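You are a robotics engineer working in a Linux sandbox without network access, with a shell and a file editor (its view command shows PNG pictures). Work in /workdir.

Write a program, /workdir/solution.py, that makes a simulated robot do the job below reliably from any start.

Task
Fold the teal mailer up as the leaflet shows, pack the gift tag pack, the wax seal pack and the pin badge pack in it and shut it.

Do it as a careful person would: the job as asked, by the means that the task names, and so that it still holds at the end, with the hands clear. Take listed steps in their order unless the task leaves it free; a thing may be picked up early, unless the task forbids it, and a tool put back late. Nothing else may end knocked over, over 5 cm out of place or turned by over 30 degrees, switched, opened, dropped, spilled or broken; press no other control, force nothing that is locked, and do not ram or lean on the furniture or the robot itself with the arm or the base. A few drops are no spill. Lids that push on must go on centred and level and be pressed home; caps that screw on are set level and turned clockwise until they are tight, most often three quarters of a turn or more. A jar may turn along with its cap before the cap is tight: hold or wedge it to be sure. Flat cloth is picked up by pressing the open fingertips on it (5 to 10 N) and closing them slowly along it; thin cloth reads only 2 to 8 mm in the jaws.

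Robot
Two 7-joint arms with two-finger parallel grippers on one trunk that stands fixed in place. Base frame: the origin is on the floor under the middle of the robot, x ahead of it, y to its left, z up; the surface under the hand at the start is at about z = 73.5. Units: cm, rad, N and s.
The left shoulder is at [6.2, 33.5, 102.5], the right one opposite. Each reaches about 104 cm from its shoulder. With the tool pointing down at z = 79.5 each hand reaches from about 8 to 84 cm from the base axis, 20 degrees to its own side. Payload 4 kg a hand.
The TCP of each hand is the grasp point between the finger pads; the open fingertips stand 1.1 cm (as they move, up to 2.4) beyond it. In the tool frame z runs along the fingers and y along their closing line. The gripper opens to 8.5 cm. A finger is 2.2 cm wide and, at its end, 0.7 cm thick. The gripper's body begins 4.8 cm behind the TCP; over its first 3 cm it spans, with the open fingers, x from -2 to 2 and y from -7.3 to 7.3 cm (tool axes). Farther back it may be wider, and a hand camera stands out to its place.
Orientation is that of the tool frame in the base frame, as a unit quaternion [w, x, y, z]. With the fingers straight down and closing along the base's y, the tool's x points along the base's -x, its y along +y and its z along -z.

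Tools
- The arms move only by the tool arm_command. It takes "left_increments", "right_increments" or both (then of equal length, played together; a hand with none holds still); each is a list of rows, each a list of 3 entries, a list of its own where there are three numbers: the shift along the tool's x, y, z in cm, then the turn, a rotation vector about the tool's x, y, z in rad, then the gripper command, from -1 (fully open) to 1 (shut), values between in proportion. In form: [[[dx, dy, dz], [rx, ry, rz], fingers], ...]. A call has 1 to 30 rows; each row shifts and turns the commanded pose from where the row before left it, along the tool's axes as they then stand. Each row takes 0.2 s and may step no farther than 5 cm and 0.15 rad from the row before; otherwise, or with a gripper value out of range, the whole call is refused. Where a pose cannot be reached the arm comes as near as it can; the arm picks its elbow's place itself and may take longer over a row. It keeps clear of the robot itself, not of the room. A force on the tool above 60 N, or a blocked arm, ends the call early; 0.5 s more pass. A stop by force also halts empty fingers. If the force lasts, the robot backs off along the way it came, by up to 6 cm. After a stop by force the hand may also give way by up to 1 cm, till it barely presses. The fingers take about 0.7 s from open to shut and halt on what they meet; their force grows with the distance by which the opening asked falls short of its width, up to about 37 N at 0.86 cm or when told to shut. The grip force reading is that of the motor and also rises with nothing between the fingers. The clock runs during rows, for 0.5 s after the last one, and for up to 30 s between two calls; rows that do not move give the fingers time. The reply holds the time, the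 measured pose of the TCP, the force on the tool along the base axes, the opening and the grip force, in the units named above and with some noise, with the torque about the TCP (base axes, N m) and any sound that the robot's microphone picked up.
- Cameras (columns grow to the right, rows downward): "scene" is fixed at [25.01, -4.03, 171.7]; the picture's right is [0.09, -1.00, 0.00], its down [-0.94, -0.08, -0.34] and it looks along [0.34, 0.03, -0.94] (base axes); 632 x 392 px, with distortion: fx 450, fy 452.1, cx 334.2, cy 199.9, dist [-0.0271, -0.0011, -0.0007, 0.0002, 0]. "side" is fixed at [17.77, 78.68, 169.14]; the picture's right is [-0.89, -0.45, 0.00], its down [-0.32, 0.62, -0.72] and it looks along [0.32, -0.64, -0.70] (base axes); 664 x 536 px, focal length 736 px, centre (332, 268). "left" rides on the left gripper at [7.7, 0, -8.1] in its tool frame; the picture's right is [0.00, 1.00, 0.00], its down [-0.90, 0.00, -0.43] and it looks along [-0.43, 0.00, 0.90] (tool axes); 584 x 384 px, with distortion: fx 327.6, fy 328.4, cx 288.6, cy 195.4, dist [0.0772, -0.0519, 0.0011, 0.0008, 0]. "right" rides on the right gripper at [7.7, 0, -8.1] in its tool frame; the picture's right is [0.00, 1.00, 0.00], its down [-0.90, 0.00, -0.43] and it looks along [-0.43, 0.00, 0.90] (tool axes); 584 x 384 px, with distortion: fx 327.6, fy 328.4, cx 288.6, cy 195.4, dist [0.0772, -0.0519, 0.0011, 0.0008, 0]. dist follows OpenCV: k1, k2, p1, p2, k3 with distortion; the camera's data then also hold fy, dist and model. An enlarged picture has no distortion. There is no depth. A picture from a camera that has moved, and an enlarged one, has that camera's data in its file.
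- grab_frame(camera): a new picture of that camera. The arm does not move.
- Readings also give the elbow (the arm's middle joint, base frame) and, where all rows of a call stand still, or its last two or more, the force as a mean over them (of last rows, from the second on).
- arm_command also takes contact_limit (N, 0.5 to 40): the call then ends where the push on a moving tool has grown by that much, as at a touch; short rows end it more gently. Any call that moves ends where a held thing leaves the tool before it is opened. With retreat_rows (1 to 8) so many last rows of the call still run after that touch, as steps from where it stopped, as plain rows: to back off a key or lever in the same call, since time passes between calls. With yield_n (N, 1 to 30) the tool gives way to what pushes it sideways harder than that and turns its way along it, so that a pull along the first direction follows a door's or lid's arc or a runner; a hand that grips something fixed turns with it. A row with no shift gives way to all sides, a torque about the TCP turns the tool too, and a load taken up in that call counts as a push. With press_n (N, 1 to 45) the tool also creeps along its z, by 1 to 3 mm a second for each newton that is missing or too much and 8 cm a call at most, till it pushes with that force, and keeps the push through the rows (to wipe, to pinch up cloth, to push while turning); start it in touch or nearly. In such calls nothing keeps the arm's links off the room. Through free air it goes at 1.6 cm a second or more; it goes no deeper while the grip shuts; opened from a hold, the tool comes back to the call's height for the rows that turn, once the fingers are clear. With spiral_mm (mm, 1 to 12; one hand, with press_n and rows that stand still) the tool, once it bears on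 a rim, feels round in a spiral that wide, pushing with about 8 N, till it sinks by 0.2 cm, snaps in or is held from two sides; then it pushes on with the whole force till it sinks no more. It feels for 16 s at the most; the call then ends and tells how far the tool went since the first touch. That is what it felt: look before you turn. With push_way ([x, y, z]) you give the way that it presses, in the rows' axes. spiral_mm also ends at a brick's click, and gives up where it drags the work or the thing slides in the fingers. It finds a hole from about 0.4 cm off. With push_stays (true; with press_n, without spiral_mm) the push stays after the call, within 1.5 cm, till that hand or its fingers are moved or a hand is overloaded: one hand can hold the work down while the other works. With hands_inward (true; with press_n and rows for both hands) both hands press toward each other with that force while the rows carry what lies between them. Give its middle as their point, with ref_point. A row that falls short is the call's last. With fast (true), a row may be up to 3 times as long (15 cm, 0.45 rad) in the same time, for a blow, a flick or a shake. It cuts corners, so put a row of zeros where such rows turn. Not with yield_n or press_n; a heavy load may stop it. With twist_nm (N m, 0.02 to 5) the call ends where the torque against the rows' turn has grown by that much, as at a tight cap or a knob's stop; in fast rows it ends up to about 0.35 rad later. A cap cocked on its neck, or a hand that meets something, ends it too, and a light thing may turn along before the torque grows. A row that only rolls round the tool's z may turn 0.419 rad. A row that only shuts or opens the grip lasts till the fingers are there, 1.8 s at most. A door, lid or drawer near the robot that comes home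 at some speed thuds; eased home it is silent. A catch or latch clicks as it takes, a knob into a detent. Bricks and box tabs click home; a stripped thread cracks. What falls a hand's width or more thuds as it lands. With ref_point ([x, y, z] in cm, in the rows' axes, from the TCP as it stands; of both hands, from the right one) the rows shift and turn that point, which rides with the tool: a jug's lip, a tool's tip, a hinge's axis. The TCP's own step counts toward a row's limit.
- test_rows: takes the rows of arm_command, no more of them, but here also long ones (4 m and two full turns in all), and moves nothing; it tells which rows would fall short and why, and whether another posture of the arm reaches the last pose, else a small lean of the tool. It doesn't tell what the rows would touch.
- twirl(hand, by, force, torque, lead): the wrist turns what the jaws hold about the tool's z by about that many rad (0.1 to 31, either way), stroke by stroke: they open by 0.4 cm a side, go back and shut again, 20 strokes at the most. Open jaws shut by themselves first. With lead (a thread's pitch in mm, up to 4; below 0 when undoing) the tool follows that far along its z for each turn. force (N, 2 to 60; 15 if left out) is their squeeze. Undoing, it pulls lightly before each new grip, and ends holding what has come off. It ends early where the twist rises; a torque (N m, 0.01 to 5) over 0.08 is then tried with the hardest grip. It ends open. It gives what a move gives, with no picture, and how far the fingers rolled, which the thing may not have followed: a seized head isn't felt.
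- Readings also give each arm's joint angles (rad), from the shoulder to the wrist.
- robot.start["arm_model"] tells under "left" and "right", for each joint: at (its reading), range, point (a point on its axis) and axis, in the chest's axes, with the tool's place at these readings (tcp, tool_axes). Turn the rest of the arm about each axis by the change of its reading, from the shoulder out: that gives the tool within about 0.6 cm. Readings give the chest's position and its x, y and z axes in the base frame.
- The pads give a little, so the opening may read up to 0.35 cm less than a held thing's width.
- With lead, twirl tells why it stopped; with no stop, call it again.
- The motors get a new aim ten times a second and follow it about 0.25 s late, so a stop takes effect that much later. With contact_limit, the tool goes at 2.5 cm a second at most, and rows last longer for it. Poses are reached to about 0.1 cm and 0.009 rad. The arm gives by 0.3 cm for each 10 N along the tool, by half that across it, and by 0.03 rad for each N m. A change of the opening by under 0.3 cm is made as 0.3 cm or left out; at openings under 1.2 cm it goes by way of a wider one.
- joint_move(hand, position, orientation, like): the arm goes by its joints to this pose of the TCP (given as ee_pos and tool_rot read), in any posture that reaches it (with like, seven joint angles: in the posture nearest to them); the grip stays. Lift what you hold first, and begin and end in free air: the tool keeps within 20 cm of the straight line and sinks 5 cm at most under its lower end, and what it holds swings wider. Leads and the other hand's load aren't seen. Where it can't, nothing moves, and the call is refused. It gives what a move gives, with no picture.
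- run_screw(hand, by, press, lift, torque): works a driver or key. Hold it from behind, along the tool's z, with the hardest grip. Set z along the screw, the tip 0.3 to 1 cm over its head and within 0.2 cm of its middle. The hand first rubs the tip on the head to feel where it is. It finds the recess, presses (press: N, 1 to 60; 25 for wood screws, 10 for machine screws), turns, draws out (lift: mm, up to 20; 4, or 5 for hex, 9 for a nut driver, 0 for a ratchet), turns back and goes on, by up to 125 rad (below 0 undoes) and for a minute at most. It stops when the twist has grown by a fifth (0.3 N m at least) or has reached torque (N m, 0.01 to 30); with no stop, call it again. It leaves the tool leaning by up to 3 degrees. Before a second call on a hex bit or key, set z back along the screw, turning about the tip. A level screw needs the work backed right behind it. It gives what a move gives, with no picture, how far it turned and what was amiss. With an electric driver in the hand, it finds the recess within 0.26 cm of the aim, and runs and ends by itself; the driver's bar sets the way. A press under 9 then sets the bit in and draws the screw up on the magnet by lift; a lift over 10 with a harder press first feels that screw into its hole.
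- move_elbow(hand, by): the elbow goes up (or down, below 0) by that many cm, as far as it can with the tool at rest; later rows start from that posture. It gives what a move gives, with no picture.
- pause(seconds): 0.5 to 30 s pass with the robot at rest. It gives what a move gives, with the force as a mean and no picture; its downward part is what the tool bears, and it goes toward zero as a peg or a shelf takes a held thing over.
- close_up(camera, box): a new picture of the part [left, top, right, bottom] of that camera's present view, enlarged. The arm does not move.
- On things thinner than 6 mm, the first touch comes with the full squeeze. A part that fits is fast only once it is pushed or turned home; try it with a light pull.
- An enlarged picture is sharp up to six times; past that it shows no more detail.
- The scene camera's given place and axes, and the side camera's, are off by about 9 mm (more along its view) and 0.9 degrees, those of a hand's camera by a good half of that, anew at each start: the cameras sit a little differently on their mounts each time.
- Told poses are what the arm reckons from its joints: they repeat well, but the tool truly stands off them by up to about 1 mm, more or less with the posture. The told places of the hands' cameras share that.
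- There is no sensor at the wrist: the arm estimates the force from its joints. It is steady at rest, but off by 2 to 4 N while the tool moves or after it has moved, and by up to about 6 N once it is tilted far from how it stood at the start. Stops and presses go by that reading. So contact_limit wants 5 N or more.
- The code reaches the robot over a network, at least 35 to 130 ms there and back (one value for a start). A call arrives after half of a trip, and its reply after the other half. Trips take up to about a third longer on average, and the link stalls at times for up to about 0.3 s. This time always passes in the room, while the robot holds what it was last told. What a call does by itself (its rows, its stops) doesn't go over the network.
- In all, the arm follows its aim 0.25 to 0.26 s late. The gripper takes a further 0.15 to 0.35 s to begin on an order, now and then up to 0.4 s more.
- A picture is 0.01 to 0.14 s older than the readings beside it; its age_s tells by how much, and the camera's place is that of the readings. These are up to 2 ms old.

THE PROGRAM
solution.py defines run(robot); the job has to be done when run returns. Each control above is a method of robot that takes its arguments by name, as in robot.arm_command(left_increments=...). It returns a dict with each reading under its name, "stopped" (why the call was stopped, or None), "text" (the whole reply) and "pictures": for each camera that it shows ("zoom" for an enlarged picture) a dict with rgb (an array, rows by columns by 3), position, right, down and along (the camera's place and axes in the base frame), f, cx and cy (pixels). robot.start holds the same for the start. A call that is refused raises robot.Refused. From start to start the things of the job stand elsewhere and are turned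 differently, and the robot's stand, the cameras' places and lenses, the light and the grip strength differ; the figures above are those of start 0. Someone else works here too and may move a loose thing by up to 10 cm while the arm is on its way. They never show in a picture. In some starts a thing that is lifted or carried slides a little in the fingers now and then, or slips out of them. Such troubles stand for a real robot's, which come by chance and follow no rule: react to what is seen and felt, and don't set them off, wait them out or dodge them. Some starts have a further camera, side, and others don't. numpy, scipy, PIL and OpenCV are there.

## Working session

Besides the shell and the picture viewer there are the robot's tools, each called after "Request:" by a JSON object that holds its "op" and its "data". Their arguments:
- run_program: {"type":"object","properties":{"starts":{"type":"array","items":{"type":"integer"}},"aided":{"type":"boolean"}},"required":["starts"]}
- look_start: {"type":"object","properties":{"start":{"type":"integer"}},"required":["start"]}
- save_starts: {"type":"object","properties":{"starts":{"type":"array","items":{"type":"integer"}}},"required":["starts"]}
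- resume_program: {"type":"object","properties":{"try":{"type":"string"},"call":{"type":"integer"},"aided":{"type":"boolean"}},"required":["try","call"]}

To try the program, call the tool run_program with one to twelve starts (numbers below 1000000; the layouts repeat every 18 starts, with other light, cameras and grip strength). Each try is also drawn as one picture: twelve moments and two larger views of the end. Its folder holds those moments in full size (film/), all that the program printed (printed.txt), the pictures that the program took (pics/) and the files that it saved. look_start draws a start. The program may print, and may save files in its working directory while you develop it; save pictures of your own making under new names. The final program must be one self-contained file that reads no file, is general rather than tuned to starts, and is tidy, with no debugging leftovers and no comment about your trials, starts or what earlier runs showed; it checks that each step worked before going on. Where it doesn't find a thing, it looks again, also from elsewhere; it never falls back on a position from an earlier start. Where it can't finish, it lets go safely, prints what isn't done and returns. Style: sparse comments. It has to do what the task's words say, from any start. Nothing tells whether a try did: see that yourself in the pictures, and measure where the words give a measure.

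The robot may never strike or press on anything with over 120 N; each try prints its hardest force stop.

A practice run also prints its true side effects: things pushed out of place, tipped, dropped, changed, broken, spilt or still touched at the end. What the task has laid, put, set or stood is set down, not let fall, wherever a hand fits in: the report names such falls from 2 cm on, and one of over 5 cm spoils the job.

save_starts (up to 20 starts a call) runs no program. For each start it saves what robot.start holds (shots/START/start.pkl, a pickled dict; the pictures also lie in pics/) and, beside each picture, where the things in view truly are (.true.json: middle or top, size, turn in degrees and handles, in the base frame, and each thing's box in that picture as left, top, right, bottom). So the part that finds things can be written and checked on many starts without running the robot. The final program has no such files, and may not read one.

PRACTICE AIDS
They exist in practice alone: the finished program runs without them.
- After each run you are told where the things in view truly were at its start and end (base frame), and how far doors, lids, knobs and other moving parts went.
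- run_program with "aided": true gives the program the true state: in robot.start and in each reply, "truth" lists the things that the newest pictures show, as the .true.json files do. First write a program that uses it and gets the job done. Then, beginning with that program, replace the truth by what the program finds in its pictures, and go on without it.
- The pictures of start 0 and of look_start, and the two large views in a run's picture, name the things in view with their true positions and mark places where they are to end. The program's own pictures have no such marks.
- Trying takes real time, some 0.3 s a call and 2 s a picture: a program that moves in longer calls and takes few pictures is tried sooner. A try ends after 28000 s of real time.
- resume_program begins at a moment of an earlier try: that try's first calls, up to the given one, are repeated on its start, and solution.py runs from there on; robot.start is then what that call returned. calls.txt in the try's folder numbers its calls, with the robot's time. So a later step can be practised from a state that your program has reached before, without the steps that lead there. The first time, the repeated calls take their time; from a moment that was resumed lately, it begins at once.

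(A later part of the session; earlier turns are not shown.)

```bash
cd /workdir; ls; ls runs | tail -12; wc -l dev/*.py; cat runs/023_start12/log.txt | head -150
```

```text
B
C
L
S
__pycache__
dev
mont.py
old
pics
runs
shots
solution.py
start0
v
017_start9
018_start8
018_start9
019_start9
020_start9
021_start9
023_start0
023_start12
023_start15
023_start2
023_start4
023_start8
    39 dev/arm.py
   159 dev/core.py
     7 dev/data.py
    38 dev/dbg.py
    38 dev/e.py
    18 dev/e2.py
    45 dev/e3.py
    37 dev/e_p1.py
   110 dev/f1.py
   100 dev/f1_shut.py
    87 dev/f2.py
    49 dev/f2_old.py
    56 dev/f3.py
   417 dev/job.py
    97 dev/lib0.py
     6 dev/loc.py
     8 dev/m1.py
    38 dev/mock.py
   337 dev/moves.py
    21 dev/rect.py
   338 dev/see.py
   270 dev/sim.py
     6 dev/sub.py
    13 dev/t1.py
    19 dev/t2.py
     3 dev/t3.py
     4 dev/t4.py
     4 dev/t5.py
     4 dev/t6.py
     3 dev/t7.py
    96 dev/tap.py
    48 dev/vt.py
  2515 total
== survey  #0 t=0
find #6 t=5 [ 58.9  -0.  -20.6] 0.91 err[-0.1  0.1 -0.6]
find #11 t=10 [ 58.9  -0.1 -20.3] 0.95 err[-0.1 -0.  -0.3] [-0.2 -0.4  1.1 -0.1  0.1  0.1] [-0.2  0.1  0.2 -0.1 -0.2 -0.3] [-0.3  0.1  1.   0.6  0.1  0. ]
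  spot #11 survey gif None [78.3, 25.8, 74.3]
  spot #11 survey wax [ 64.6 -27.5] 138 err[-0.1 -0. ] 1
  spot #11 survey pin [ 79.1 -24.1] 22 err[-0.2  0.1] -1
  spot #15 hunt gif None [78.3, 25.8, 74.3]
  spot #15 hunt gif None [78.3, 25.8, 74.3]
  spot #20 hunt gif None [78.3, 25.8, 74.3]
  spot #20 hunt gif None [78.3, 25.8, 74.3]
  spot #25 hunt gif None [78.3, 25.8, 74.3]
  spot #25 hunt gif None [78.3, 25.8, 74.3]
  spot #30 hunt gif None [78.3, 25.8, 74.3]
  spot #30 hunt gif None [78.3, 25.8, 74.3]
  spot #35 hunt gif None [78.3, 25.8, 74.3]
  spot #35 hunt gif None [78.3, 25.8, 74.3]
Trouble: the gift tag pack is not to be found
find #45 t=58 [ 58.9  -0.  -20.6] 0.92 err[-0.1  0.1 -0.6]
find #50 t=64 [ 58.9  -0.1 -20.4] 0.95 err[-0.1 -0.  -0.4] [-0.2 -0.4  1.1 -0.1  0.2  0.2] [-0.2  0.   0.1 -0.1 -0.2 -0.3] [-0.3  0.1  1.   0.5  0.2 -0. ]
  spot #50 survey gif None [78.3, 25.8, 74.3]
  spot #50 survey wax [ 64.4 -27.5] 136 err[-0.3 -0. ] -1
  spot #50 survey pin [ 79.  -24.1] 22 err[-0.3  0.1] -1
  spot #54 hunt gif None [78.3, 25.8, 74.3]
  spot #54 hunt gif None [78.3, 25.8, 74.3]
  spot #59 hunt gif None [78.3, 25.8, 74.3]
  spot #59 hunt gif None [78.3, 25.8, 74.3]
  spot #64 hunt gif None [78.3, 25.8, 74.3]
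  spot #64 hunt gif None [78.3, 25.8, 74.3]
  spot #69 hunt gif None [78.3, 25.8, 74.3]
  spot #69 hunt gif None [78.3, 25.8, 74.3]
  spot #74 hunt gif None [78.3, 25.8, 74.3]
  spot #74 hunt gif None [78.3, 25.8, 74.3]
Trouble: the gift tag pack is not to be found
find #84 t=111 [ 58.9   0.  -20.5] 0.94 err[-0.1  0.1 -0.5]
find #89 t=116 [ 59.   -0.1 -20.3] 0.96 err[-0.   0.  -0.3] [-0.2 -0.4  1.1 -0.   0.1  0.2] [-0.2  0.1  0.1 -0.1 -0.2 -0.3] [-0.3  0.1  1.   0.6  0.1 -0. ]
  spot #89 survey gif None [78.3, 25.8, 74.3]
  spot #89 survey wax [ 64.5 -27.4] 136 err[-0.2  0.1] -1
  spot #89 survey pin [ 79.1 -24.1] 22 err[-0.2  0.1] -1
  spot #93 hunt gif None [78.3, 25.8, 74.3]
  spot #93 hunt gif None [78.3, 25.8, 74.3]
  spot #98 hunt gif None [78.3, 25.8, 74.3]
  spot #98 hunt gif None [78.3, 25.8, 74.3]
  spot #103 hunt gif None [78.3, 25.8, 74.3]
  spot #103 hunt gif None [78.3, 25.8, 74.3]
  spot #108 hunt gif None [78.3, 25.8, 74.3]
  spot #108 hunt gif None [78.3, 25.8, 74.3]
  spot #113 hunt gif None [78.3, 25.8, 74.3]
  spot #113 hunt gif None [78.3, 25.8, 74.3]
Trouble: the gift tag pack is not to be found
find #123 t=162 [ 58.8   0.1 -20.4] 0.95 err[-0.2  0.2 -0.4]
find #128 t=167 [ 58.9  -0.1 -20.3] 0.95 err[-0.1  0.  -0.3] [-0.2 -0.4  1.1 -0.   0.1  0.2] [-0.2  0.   0.1 -0.1 -0.2 -0.3] [-0.3  0.1  1.   0.6  0.1  0. ]
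  spot #128 survey gif None [78.3, 25.8, 74.3]
  spot #128 survey wax [ 64.5 -27.4] 136 err[-0.2  0.1] -1
  spot #128 survey pin [ 79.1 -24.1] 22 err[-0.2  0.1] -1
  spot #132 hunt gif None [78.3, 25.8, 74.3]
  spot #132 hunt gif None [78.3, 25.8, 74.3]
  spot #137 hunt gif None [78.3, 25.8, 74.3]
  spot #137 hunt gif None [78.3, 25.8, 74.3]
  spot #142 hunt gif None [78.3, 25.8, 74.3]
  spot #142 hunt gif None [78.3, 25.8, 74.3]
  spot #147 hunt gif None [78.3, 25.8, 74.3]
  spot #147 hunt gif None [78.3, 25.8, 74.3]
  spot #152 hunt gif None [78.3, 25.8, 74.3]
  spot #152 hunt gif None [78.3, 25.8, 74.3]
Trouble: the gift tag pack is not to be found
find #162 t=214 [ 58.7   0.1 -20.4] 0.95 err[-0.3  0.2 -0.4]
find #167 t=218 [ 59.   -0.1 -20.3] 0.95 err[-0.   0.  -0.3] [-0.2 -0.4  1.1 -0.   0.1  0.1] [-0.2  0.   0.1 -0.1 -0.2 -0.3] [-0.3  0.1  1.   0.6  0.1  0. ]
  spot #167 survey gif None [78.3, 25.8, 74.3]
  spot #167 survey wax [ 64.5 -27.4] 136 err[-0.2  0.1] -1
  spot #167 survey pin [ 79.1 -24.1] 22 err[-0.2  0.1] -1
  spot #171 hunt gif None [78.3, 25.8, 74.3]
  spot #171 hunt gif None [78.3, 25.8, 74.3]
  spot #176 hunt gif None [78.3, 25.8, 74.3]
  spot #176 hunt gif None [78.3, 25.8, 74.3]
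  spot #181 hunt gif None [78.3, 25.8, 74.3]
  spot #181 hunt gif None [78.3, 25.8, 74.3]
  spot #186 hunt gif None [78.3, 25.8, 74.3]
  spot #186 hunt gif [78.3 25.8] 170 err[-0.  0.] 1
edge 45.125 stretch (np.float64(-37.5), np.float64(35.25)) goal [50.5  -0.08]
== arrange  #186 t=239
  spot #189 approach pin [ 79.1 -24.2] 22 err[-0.2  0. ] -1
  spot #196 approach pin [ 72.3 -25.8] 40 err[-0.1  0.1] 0
look #200 t=255 [ 59.   -0.1 -20.3] 0.95  err[-0.  -0.  -0.3] 
  spot #203 approach gif None [78.3, 25.8, 74.3]
  spot #207 hunt gif None [78.3, 25.8, 74.3]
  spot #207 hunt gif None [78.3, 25.8, 74.3]
  spot #212 hunt gif None [78.3, 25.8, 74.3]
  spot #212 hunt gif None [78.3, 25.8, 74.3]
  spot #217 hunt gif None [78.3, 25.8, 74.3]
  spot #217 hunt gif None [78.3, 25.8, 74.3]
  spot #222 hunt gif None [78.3, 25.8, 74.3]
  spot #222 hunt gif None [78.3, 25.8, 74.3]
  spot #227 hunt gif None [78.3, 25.8, 74.3]
  spot #227 hunt gif None [78.3, 25.8, 74.3]
Trouble: the gift tag pack is not to be found
look #235 t=289 [ 59.   -0.1 -20.3] 0.94  err[-0.   0.  -0.3] 
  spot #238 approach gif None [78.3, 25.8, 74.3]
  spot #242 hunt gif None [78.3, 25.8, 74.3]
  spot #242 hunt gif None [78.3, 25.8, 74.3]
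  spot #247 hunt gif None [78.3, 25.8, 74.3]
  spot #247 hunt gif None [78.3, 25.8, 74.3]
  spot #252 hunt gif None [78.3, 25.8, 74.3]
  spot #252 hunt gif None [78.3, 25.8, 74.3]
  spot #257 hunt gif None [78.3, 25.8, 74.3]
  spot #257 hunt gif None [78.3, 25.8, 74.3]
  spot #262 hunt gif None [78.3, 25.8, 74.3]
  spot #262 hunt gif None [78.3, 25.8, 74.3]
Trouble: the gift tag pack is not to be found
look #270 t=327 [ 59.   -0.1 -20.4] 0.92  err[-0.   0.  -0.4] 
  spot #273 approach gif None [78.3, 25.8, 74.3]
  spot #277 hunt gif None [78.3, 25.8, 74.3]
  spot #277 hunt gif None [78.3, 25.8, 74.3]
  spot #282 hunt gif None [78.3, 25.8, 74.3]
  spot #282 hunt gif None [78.3, 25.8, 74.3]
  spot #287 hunt gif None [78.3, 25.8, 74.3]
  spot #287 hunt gif None [78.3, 25.8, 74.3]
  spot #292 hunt gif None [78.3, 25.8, 74.3]
  spot #292 hunt gif None [78.3, 25.8, 74.3]
  spot #297 hunt gif None [78.3, 25.8, 74.3]
  spot #297 hunt gif None [78.3, 25.8, 74.3]
Trouble: the gift tag pack is not to be found
look #305 t=365 [ 59.   -0.1 -20.3] 0.94  err[-0.   0.  -0.3] 
  spot #308 approach gif None [78.3, 25.8, 74.3]
  spot #312 hunt gif None [78.3, 25.8, 74.3]
  spot #312 hunt gif None [78.3, 25.8, 74.3]
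  spot #317 hunt gif None [78.3, 25.8, 74.3]
  spot #317 hunt gif None [78.3, 25.8, 74.3]
  spot #322 hunt gif None [78.3, 25.8, 74.3]
  spot #322 hunt gif None [78.3, 25.8, 74.3]
  spot #327 hunt gif None [78.3, 25.8, 74.3]
  spot #327 hunt gif None [78.3, 25.8, 74.3]
  spot #332 hunt gif None [78.3, 25.8, 74.3]
  spot #332 hunt gif None [78.3, 25.8, 74.3]
Trouble: the gift tag pack is not to be found
look #340 t=404 [ 59.   -0.1 -20.3] 0.94  err[ 0.   0.  -0.3] 
  spot #343 approach gif None [78.3, 25.8, 74.3]
  spot #347 hunt gif None [78.3, 25.8, 74.3]
  spot #347 hunt gif None [78.3, 25.8, 74.3]
  spot #352 hunt gif None [78.3, 25.8, 74.3]
  spot #352 hunt gif None [78.3, 25.8, 74.3]
  spot #357 hunt gif None [78.3, 25.8, 74.3]
  spot #357 hunt gif None [78.3, 25.8, 74.3]
  spot #362 hunt gif None [78.3, 25.8, 74.3]
  spot #362 hunt gif None [78.3, 25.8, 74.3]
  spot #367 hunt gif None [78.3, 25.8, 74.3]
  spot #367 hunt gif None [78.3, 25.8, 74.3]
Trouble: the gift tag pack is not to be found
Not done: making room; the back wall; the front wall; the ear of the front wall on the left; the ear of the back wall on the left; the ear of the back wall on the right; the ear of the front wall on the right; the right side wall; the left side wall; packing the gift tag pack; packing the wax seal pack; packing the pin badge pack; the lid's flaps; shutting the lid
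end 441.6 [59.0,-0.1,-20] 
```

```bash
cd /workdir; cat dev/core.py dev/see.py
```

```text
import re

import numpy as np
import cv2
from scipy.spatial.transform import Rotation

A = np.array
LEFT, RIGHT = 1, -1
HAND = {LEFT: 'left', RIGHT: 'right'}
EX, EY, EZ = np.eye(3)


def sin(deg):
    return np.sin(np.radians(deg))


def cos(deg):
    return np.cos(np.radians(deg))


def unit(v):
    return A(v, float) / np.linalg.norm(v)


def turn(axis, deg):
    return Rotation.from_rotvec(np.radians(deg) * A(axis, float)).as_matrix()


def rotvec(M):
    return Rotation.from_matrix(M).as_rotvec()


def aim(back, camera):
    """Tool frame with the wrist toward `back` and the hand camera toward `camera`."""
    z = -unit(back)
    x = unit(camera - z * (z @ camera))
    return np.c_[x, np.cross(z, x), z]


def lean(side=0, forward=0, camera=-EX):
    """Tool pointing down, its wrist leaning to +y by `side` and to -x by `forward` degrees."""
    return aim([-sin(forward), sin(side) * cos(forward), cos(side) * cos(forward)], A(camera, float))


def tip_length(width):
    """How far the fingertips stand beyond the TCP."""
    return np.sqrt(5.75 ** 2 - (width / 2 - 0.55) ** 2) - 3.3


class Frame:
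    """A place and heading on the table; hand poses are given in it by the fingertips' middle."""

    def __init__(self, origin, yaw=0.0):
        self.o, self.yaw, self.M = A(origin, float), yaw, turn(EZ, yaw)

    def point(self, p):
        return self.o + A(p, float) @ self.M.T

    def local(self, p):
        return (A(p, float) - self.o) @ self.M

    def __call__(self, tip, M, width=0.0):
        M = self.M @ M
        return self.point(tip) - M[:, 2] * tip_length(width), M, width


def between(B, C, f):
    return Frame(B.o + f * (C.o - B.o), B.yaw + f * (C.yaw - B.yaw))


class Trouble(Exception):
    """A move or a look that went wrong."""


def require(good, complaint):
    if not good:
        raise Trouble(complaint)


class Hands:
    """Moves both hands through lists of (position, frame, opening)."""

    def __init__(self, robot):
        self.robot, self.last = robot, robot.start
        self.clicks = 0
        self.loaded = set()  # hands whose commanded pose lies deeper than the measured one
        self.cmd = {s: (*self.pose(s), min(self.width(s), 8.5)) for s in HAND}

    def pose(self, s):
        w, x, y, z = self.last[HAND[s] + '_tool_rot']
        return A(self.last[HAND[s] + '_ee_pos'], float), Rotation.from_quat([x, y, z, w]).as_matrix()

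    def width(self, s):
        return self.last[HAND[s] + '_width']

    def grip(self, s):
        return self.last[HAND[s] + '_gripper_force']

    def tip(self, s):
        p, M = self.pose(s)
        return p + M[:, 2] * tip_length(self.width(s))

    def here(self, s, shift=(0, 0, 0), width=None):
        p, M, w = self.cmd[s]
        return p + shift, M, w if width is None else width

    def note(self, reply):
        self.last = reply
        self.clicks += str(reply.get('heard')).count('click')

    def steps(self, paths, speed):
        """Cuts the paths into rows; the hands pass their n-th waypoints together."""
        rows, at = {s: [] for s in paths}, {s: self.cmd[s] for s in paths}
        for i in range(max(map(len, paths.values()))):
            to = {s: path[min(i, len(path) - 1)] for s, path in paths.items()}
            spin = {s: rotvec(at[s][1].T @ to[s][1]) for s in paths}
            n = max(max(np.linalg.norm(to[s][0] - at[s][0]) / speed, np.linalg.norm(spin[s]) / 0.14,
                        abs(to[s][2] - at[s][2]) / 2.2) for s in paths)
            n = max(1, int(np.ceil(n - 1e-3)))
            for s in paths:
                (p, M, w), (q, _, v) = at[s], to[s]
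                rows[s] += [(p + (q - p) * f, M @ Rotation.from_rotvec(spin[s] * f).as_matrix(), w + (v - w) * f)
                            for f in np.arange(1, n + 1) / n]
            at = to
        return rows

    def go(self, paths, speed=3.0, carrying=False, **options):
        """Runs the paths. Returns True if a touch that was asked for ended them."""
        rows = self.steps(paths, speed)
        while True:
            call = {}
            for s in rows:
                call[HAND[s] + '_increments'] = out = []
                for q, N, w in rows[s][:30]:
                    p, M, _ = self.cmd[s]
                    out.append([(M.T @ (q - p)).tolist(), rotvec(M.T @ N).tolist(), float(np.clip(1 - w / 4.25, -1, 1))])
                    self.cmd[s] = q, N, w
            self.note(self.robot.arm_command(**call, **options))
            why = self.last['stopped']
            row = re.search(r'stopped in row (\d+)', self.last['text'])
            done = min(int(row.group(1)), len(out)) if why and row else len(out)
            for s in rows:
                free = np.linalg.norm(self.last[HAND[s] + '_force']) < 8
                astray = np.linalg.norm(self.pose(s)[0] - self.cmd[s][0]) > 0.7
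                if why or 'press_n' in options or free and (astray or s in self.loaded):
                    self.cmd[s] = (*self.pose(s), rows[s][done - 1][2])
                    (self.loaded.add if 'press_n' in options and not why else self.loaded.discard)(s)
            if why and 'as was asked' in why + self.last['text']:
                return True
            if why and (carrying or 'left the tool' not in why + self.last['text']):
                raise Trouble(why)
            if not why and done == len(rows[s]):
                return False
            rows = self.steps({s: rows[s][done:] or rows[s][-1:] for s in rows}, 4.9)

    def travel(self, s, pose, like):
        x, y, z, w = Rotation.from_matrix(pose[1]).as_quat()
        self.note(self.robot.joint_move(hand=HAND[s], position=pose[0].tolist(), orientation=[w, x, y, z], like=like))
        self.cmd[s] = (*self.pose(s), self.cmd[s][2])


TABLE = 73.5
HALF_X, HALF_Y, EAR_Y, WING_Y = 5.9, 9.33, 9.0, 8.2
BACK, FRONT = 1, -1
WALL = {BACK: 'back wall', FRONT: 'front wall'}


def rectangle(x0, x1, y0, y1):
    return [(x0, y0), (x1, y0), (x1, y1), (x0, y1)]


def flat(outline):
    return np.c_[outline, np.zeros(len(outline))]


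def die_cut():
    """The flat mailer's panels, x toward the lid: name -> (parent, hinge point, hinge axis, outline)."""
    tuck = [(23.5, 7.72), (26.8, 7.72), (28, 7.4), (28.8, 6.6), (29.1, 5.4)]
    ear = [(6.22, 9), (6.22, 14), (6.6, 14.4), (10.4, 14.4), (11.7, 12), (11.92, 9)]
    wing = [(12.45, 8.2), (12.55, 9), (13, 10), (13.7, 10.95), (14.8, 11.9), (17.2, 13.52), (20.85, 13.55), (22.9, 8.2)]
    panels = {'base': (None, (0, 0), EZ, rectangle(-HALF_X, HALF_X, -HALF_Y, HALF_Y)),
              'front wall': ('base', (-HALF_X, 0), EY, rectangle(-12.12, -HALF_X, -EAR_Y, EAR_Y)),
              'back wall': ('base', (HALF_X, 0), -EY, rectangle(HALF_X, 12.21, -EAR_Y, EAR_Y)),
              'lid': ('back wall', (12.21, 0), -EY, rectangle(12.21, 23.5, -WING_Y, WING_Y)),
              'tuck': ('lid', (23.5, 0), -EY, tuck + [(x, -y) for x, y in tuck[::-1]])}
    for s in HAND:
        for name, parent, y, outline in (
                (('ear', s, FRONT), 'front wall', EAR_Y, A(ear) * [-1, 1]),
                (('ear', s, BACK), 'back wall', EAR_Y, ear),
                (('wing', s), 'lid', WING_Y, wing),
                (('outer', s), 'base', HALF_Y, rectangle(-6, 6, HALF_Y, 15.62)),
                (('top', s), ('outer', s), 15.62, rectangle(-5.58, 5.58, 15.62, 16.31)),
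                (('inner', s), ('top', s), 16.31, [(-5.55, 16.31), (-5.28, 22.27), (5.28, 22.27), (5.55, 16.31)])):
            panels[name] = parent, (0, s * y), s * EX, A(outline) * [1, s]
    return panels


def rim_points(outline, spacing):
    """Points along a convex outline and their outward normals."""
    corners = flat(outline)
    for a, b in zip(corners, np.roll(corners, -1, 0)):
        n = max(1, round(np.linalg.norm(b - a) / spacing))
        normal = unit(np.cross(b - a, EZ))
        for f in (np.arange(n) + 0.5) / n:
            yield a + f * (b - a), normal * np.sign(normal @ (a - corners.mean(0)))


class Card:
    """The mailer as hinged panels. Its state is x, y and the angle of each panel, the base's being the heading."""

    def __init__(self):
        panels = die_cut()
        self.names = list(panels)
        parents, pivots, axes, self.outlines = zip(*panels.values())
        self.parent = [self.names.index(p) if p else None for p in parents]
        self.pivot, self.axis = flat(pivots), A(axes)
        self.carries = np.eye(len(panels), dtype=bool)
        for i in range(1, len(panels)):
            self.carries[:, i] |= self.carries[:, self.parent[i]]
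        rim = [(i, p, n) for i, outline in enumerate(self.outlines) for p, n in rim_points(outline, 1.1)]
        rim += [(0, p * [k, s, 1], -n * [k, s, 1]) for k in WALL for s in HAND
                for p, n in rim_points(rectangle(1.85, 4.25, 8.4, 8.87), 1.1)]
        self.owner, self.point, self.normal = map(A, zip(*rim))
        sides = [[(*n[:2], -n @ p) for p, n in rim_points(outline, np.inf)] for outline in self.outlines]
        self.sides = A([(side * 4)[:10] for side in sides])
        self.cut = (self.beyond(self.point[None] + 0.1 * self.normal) > 0).all(0) | (self.beyond(self.point[None])[0] < -0.1)
        grid = np.mgrid[-12:30:2.4, -21.6:22:2.4, 0:1].reshape(3, -1).T
        self.face_owner, inside = np.nonzero(self.beyond(grid[None]) < 0)
        self.face = grid[inside]

    def beyond(self, points):
        """How far points, given in the flat sheet, lie outside each panel."""
        return (points[..., :2] @ self.sides[:, :, :2].transpose(0, 2, 1) + self.sides[:, None, :, 2]).max(2)

    def place(self, state):
        R = Rotation.from_rotvec(self.axis * np.radians(state[2:, None])).as_matrix()
        t = self.pivot - np.einsum('nij,nj->ni', R, self.pivot)
        t[0] += [state[0], state[1], TABLE + 0.15]
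        for i, p in enumerate(self.parent[1:], 1):
            R[i], t[i] = R[p] @ R[i], R[p] @ t[i] + t[p]
        return R, t

    def faces(self, state):
        R, t = self.place(state)
        return np.einsum('nij,nj->ni', R[self.face_owner], self.face) + t[self.face_owner]

    def edges(self, state, view, among=True):
        """The rim points at which the view should show teal ending: panel, place, and the way out of the teal."""
        R, t = self.place(state)
        eye, M = view.eye(), R[self.owner]
        P = np.einsum('nij,nj->ni', M, self.point) + t[self.owner]
        out, up = np.einsum('nij,nj->ni', M, self.normal), M[:, :, 2]
        depth = np.linalg.norm(P - eye, axis=1)
        ray = (P - eye) / depth[:, None]
        facing = -(ray * up).sum(1)
        P += 0.15 * up * np.sign(facing)[:, None]
        across = np.cross(ray, np.cross(up, out))
        across *= (np.sign((across * out).sum(1)) / np.linalg.norm(across, axis=1))[:, None]
        keep = np.flatnonzero(among & (abs(facing) > 0.12) & view.sees(P))
        owner, P, across, depth = self.owner[keep], P[keep], across[keep], depth[keep]

        def hits(points, margin):
            e, q = np.einsum('nji,nj->ni', R, eye - t)[:, None], (points - t[:, None]) @ R
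            at = e[..., 2] / (e[..., 2] - q[..., 2] + 1e-9)
            hit = (self.beyond(e + at[..., None] * (q - e)) < margin) & (at > 0)
            hit[owner, np.arange(len(owner))] = False
            return np.where(hit, (at - 1) * depth, np.inf).min(0)

        brown = self.cut[keep] & (-(ray * out).sum(1)[keep] * 0.3 * view.f / depth > 2)
        good = (hits(P, 0.15) > -0.1) & (brown | np.isinf(hits(P + 0.3 * across, 0.1)))
        return owner[good], P[good], across[good]

    def motion(self, state, owner, P, across):
        """How fast the points move along `across` with each number of the state."""
        R, t = self.place(state)
        axes, pivots = np.einsum('nij,nj->ni', R, self.axis), np.einsum('nij,nj->ni', R, self.pivot) + t
        spin = (np.cross(P[:, None] - pivots, across[:, None]) * axes).sum(2)
        return np.c_[across[:, :2], np.radians(spin) * self.carries[:, owner].T]


class View:
    """A picture. `error` holds its camera's shift and turn on the mount; `balls` stand for the robot."""

    def __init__(self, picture, mount, error, balls):
        self.rgb, self.error, self.balls = np.float32(picture['rgb']), error, balls
        self.place, self.axes = A(picture['position']), A([picture[k] for k in ('right', 'down', 'along')])
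        self.mount = self.axes if mount is None else mount
        self.f, self.centre = picture['f'], A([picture['cx'], picture['cy']])
        self.focal = A([self.f, picture.get('fy') or self.f])
        self.dist = np.zeros(5) if picture.get('dist') is None else picture['dist']
        r, g, b = cv2.split(cv2.GaussianBlur(self.rgb, (0, 0), 0.6))
        cool = np.minimum(g, 1.15 * b)
        self.teal = (cool - r) / (cool + r + 10) - 0.1

    def eye(self):
        return self.place + self.error[:3] @ self.mount

    def pixels(self, P):
        axes = Rotation.from_rotvec(np.radians(self.error[3:]) @ self.mount).apply(self.axes)
        x, y, z = np.moveaxis((P - self.eye()) @ axes.T, -1, 0)
        x, y = x / np.maximum(z, 1e-3), y / np.maximum(z, 1e-3)
        k1, k2, p1, p2, k3 = self.dist
        r = x * x + y * y
        bend = np.minimum(r, 1.5)
        gain = 1 + bend * (k1 + bend * (k2 + bend * k3))
        u = x * gain + 2 * p1 * x * y + p2 * (bend + 2 * x * x)
        v = y * gain + 2 * p2 * x * y + p1 * (bend + 2 * y * y)
        return np.float32(np.where((r < 2)[..., None], np.stack([u, v], -1) * self.focal + self.centre, -99))

    def sample(self, image, P, outside=0):
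        return cv2.remap(image, self.pixels(P), None, cv2.INTER_LINEAR, borderValue=outside)

    def sees(self, P):
        uv, ray = self.pixels(P), P - self.eye()
        depth = np.linalg.norm(ray, axis=-1, keepdims=True)
        centres = self.balls[:, :3] - self.eye()
        along = ray / depth @ centres.T
        hidden = (along > 0) & (along < depth) & ((centres ** 2).sum(1) - along ** 2 < self.balls[:, 3] ** 2)
        return ((uv > 4) & (uv < A(self.teal.shape[::-1]) - 5)).all(-1) & ~hidden.any(-1)

    def offsets(self, P, across, reach):
        """How far along `across` the teal really ends; NaN where it doesn't within `reach`."""
        if not len(P):
            return np.zeros(0)
        steps = np.linspace(-reach, reach, 2 * int(6 + 8 * reach) + 1)
        teal = self.sample(self.teal, P[:, None] + steps[:, None] * across[:, None], np.nan)
        a, b = teal[:, :-1], teal[:, 1:]
        found = np.where((a > 0) & (b <= 0), steps[:-1] + (steps[1] - steps[0]) * a / (a - b + 1e-9), np.inf)
        found = found[np.arange(len(P)), abs(found).argmin(1)]
        return np.where(np.isfinite(found), found, np.nan)

    def evidence(self):
        """+1 where the picture shows teal, -1 where it shows something else, 0 where the robot is in the way."""
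        image = np.sign(self.teal)
        for *centre, radius in self.balls:
            ray = unit(centre - self.eye())
            a = unit(np.cross(ray, self.axes[1]))
            ring = centre + radius * (np.outer(cos(ROUND), a) + np.outer(sin(ROUND), np.cross(ray, a)))
            uv = self.pixels(ring)
            if (uv != -99).all(1).sum() > 2:
                cv2.fillConvexPoly(image, np.int32(uv[(uv != -99).all(1)]), 0)
        return np.where(self.teal > 0, np.float32(1), image)


ROUND = np.arange(0, 360, 30)
CARD = Card()


def robot_balls(hands):
    balls = []
    for s in HAND:
        (p, M), half = hands.pose(s), hands.width(s) / 2
        tip = tip_length(2 * half)
        fingers = [(0, k * y, z, r) for k in (1, -1) for y, z, r in (
            (half + 0.3, tip - 0.7, 1.3), (half + 0.5, tip - 2.4, 1.4), (half + 1.4, tip - 4.4, 2), (2.6 + half / 2, -5, 2.4))]
        body = [(0, 0, -6.5, 2.6), (0, 0, -11, 5), (8.5, 0, -11, 2.8), (2, 0, -18, 6.5), (0, 0, -25, 6)]
        balls += [(*(p + M @ ball[:3]), ball[3]) for ball in fingers + body]
        wrist, elbow = p - 31 * M[:, 2], A(hands.last[HAND[s] + '_elbow'])
        balls += [(*q, 7.5) for q in (*np.linspace(wrist, elbow, 7), *np.linspace(elbow, [6, s * 33.5, 102.5], 7))]
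    return A(balls)


def search(state, views, span, step, turns):
    """The best place for the mailer, as it is folded, on a grid round its last place."""
    shifts = np.mgrid[-span:span + 0.01:step, -span:span + 0.01:step, 0:1].reshape(3, -1).T
    images, best = [view.evidence() for view in views], (-np.inf, state)
    for by in turns:
        turned = state + by * np.eye(len(state))[2]
        P = CARD.faces(turned)[::2] + shifts[:, None]
        score = sum(view.sample(image, P).sum(1) for view, image in zip(views, images))
        if score.max() > best[0]:
            turned[:2] += shifts[score.argmax(), :2]
            best = score.max(), turned
    return best[1]


def fit(guess, spread, views, reaches, among=True, cameras=()):
    """Pulls the model's edges onto the pictured ones, also mending the `cameras` (pairs of error and spread).

    Returns the state, how far it may be off, and the share of edges that were found."""
    state, n = guess.copy(), len(guess)
    prior = np.concatenate([spread, *(s for _, s in cameras)]) ** -2.0
    for reach in reaches:
        info = np.diag(prior)
        pull = -prior * np.concatenate([state - guess, *(e for e, _ in cameras)])
        met = []
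        for view in views:
            owner, P, across = CARD.edges(state, view, among)
            gap = view.offsets(P, across, reach)
            J = np.c_[(CARD.motion(state, owner, P, across), *(
                (error is view.error) * np.c_[-across @ view.mount.T, np.radians(np.cross(across, P - view.eye())) @ view.mount.T]
                for error, _ in cameras))]
            noise = 0.2 + np.linalg.norm(P - view.eye(), axis=1) / 200
            weight = np.nan_to_num(1 / (1 + (3 * gap / reach) ** 2) ** 2) / noise ** 2
            info += J.T * weight @ J
            pull += J.T @ (weight * np.nan_to_num(gap))
            met += list(abs(gap) < 0.25)
        change = np.linalg.solve(info, pull)
        state += change[:n]
        for i, (error, _) in enumerate(cameras):
            error += change[n + 6 * i:n + 6 * i + 6]
    return state, np.sqrt(np.diag(np.linalg.inv(info)))[:n], np.sum(met) / (len(met) + 10)


def scan(state, views, panel, angles):
    """The angle at which most of the panel's edges, and of those it carries, are found."""
    def support(angle):
        trial = state.copy()
        trial[2 + panel] = angle
        gaps = [view.offsets(*CARD.edges(trial, view, CARD.carries[panel, CARD.owner])[1:], 0.6) for view in views]
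        return np.nan_to_num(1 - abs(np.concatenate(gaps)), nan=-0.4).sum()

    return max(angles, key=support)


PACK_HEIGHT = 1.6
PACKS = {'gift tag pack': (8.8, 5.2, (0.5, -1, 0.5), 0.2),  # length, width, rim colour in log RGB, its usual strength
         'wax seal pack': (7.0, 4.8, (1, -1, 0), 0.8),
         'pin badge pack': (7.8, 4.4, (0, 1, -1), 0.8)}


def outline_of(name, P):
    return P.point(flat(rectangle(-0.5, 0.5, -0.5, 0.5)) * [*PACKS[name][:2], 0])


def spot_pack(view, name, centre, span, close=False):
    """Looks for the pack's bright label inside its coloured rim. Returns how clear it is, and its frame.

    A `close` look is finer and puts up with shadows on the label."""
    length, width, colour, strength = PACKS[name]
    cell, step, shade = (0.1, 2, 0) if close else (0.2, 6, 5)
    n = int(span / cell)
    grid = np.mgrid[-n:n + 1, -n:n + 1, 0:1][..., 0].T * cell
    rgb = view.sample(view.rgb, centre + grid + PACK_HEIGHT * EZ)
    red = rgb[..., 0]
    if not red.any():
        return 0, None
    tint = np.log(rgb + 12) @ np.float32(colour) / strength
    dark = np.clip(0.8 - red / np.percentile(red[red > 0], 70), 0, 1)
    layers = np.float32(np.dstack([tint, np.maximum(tint, -0.3) + shade * dark]))
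    strip, best = max(1, round(0.3 / cell)), (0, None)
    for yaw in range(0, 180, step):
        image = cv2.warpAffine(layers, cv2.getRotationMatrix2D((n, n), yaw, 1), red.shape, borderValue=(0, 9))
        sides = []
        for axis, far, long in ((1, length, width), (0, width, length)):
            rim, label = cv2.split(cv2.blur(image, (strip, int(0.75 * long / cell) | 1)[::2 * axis - 1]))
            sides += [np.roll(rim, k * round((far / 2 - 0.17) / cell), axis) - np.roll(label, k * round((far / 2 - 0.65) / cell), axis)
                      for k in (1, -1)]
        score = 0.75 * np.min(sides, 0) + 0.25 * np.minimum(sides, 1).mean(0)
        if score.max() > best[0]:
            best = score.max(), Frame(Frame(centre, yaw).point(grid.reshape(-1, 3)[score.argmax()]), yaw)
    return best


class Table:
    """Where the table top is bare or under the flat mailer, and where it ends."""
    CELL = 0.25
    XS, YS = np.arange(25, 95, CELL), np.arange(-70, 65, CELL)

    def __init__(self, views, state):
        self.grid = np.stack(np.meshgrid(self.XS, self.YS, [TABLE], indexing='ij'), -1)[:, :, 0]
        self.bare = np.zeros(self.grid.shape[:2], bool)
        blank = self.distance(self.blank(frame(state)))
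        for view in views:
            rgb = view.sample(cv2.GaussianBlur(view.rgb, (0, 0), 1), self.grid)
            teal = view.sample(view.teal, self.grid) > 0
            r, g, b = np.moveaxis(np.log(rgb + 3), -1, 0)
            wood, card = (blank > 1) & (blank < 4) & (rgb[..., 0] > 0), (blank == 0) & teal
            if min(wood.sum(), card.sum()) > 500:
                wood &= g > np.percentile(g[wood], 30)
                yellow = (np.median((g - b)[wood]) + np.median((g - b)[card])) / 2
                self.bare |= (g - b > yellow) & (abs(r - g - np.median((r - g)[wood]) - 0.03) < 0.18) & (g > np.median(g[wood]) - 0.65)
        self.bare = cv2.medianBlur(np.uint8(self.bare), 5) > 0
        beside = (abs(self.YS - state[1]) < 28) & (blank > 1)
        self.edge = self.XS[np.argmax((self.bare & beside).sum(1) > 0.5 * beside.sum(1))] - self.CELL / 2
        self.bare |= (blank < 1) & (self.grid[..., 0] > self.edge)

    def cover(self, outlines):
        image = np.zeros(self.bare.shape, np.uint8)
        for outline in outlines:
            cv2.fillConvexPoly(image, np.int32(np.round((outline[:, 1::-1] - [self.YS[0], self.XS[0]]) / self.CELL)), 1)
        return image > 0

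    def blank(self, *frames):
        return self.cover(B.point(flat(outline)) for B in frames for outline in CARD.outlines)

    def distance(self, mask):
        return cv2.distanceTransform(np.uint8(~mask), cv2.DIST_L2, 5) * self.CELL

    def stretch(self, y):
        """The ends of the free stretch along the front edge that holds `y`."""
        blocked = self.YS[self.bare[abs(self.XS - self.edge - 15) < 10].mean(0) < 0.6]
        return max(blocked[blocked < y], default=self.YS[0]), min(blocked[blocked > y], default=self.YS[-1])


def frame(state):
    return Frame([state[0], state[1], TABLE], state[2])
```

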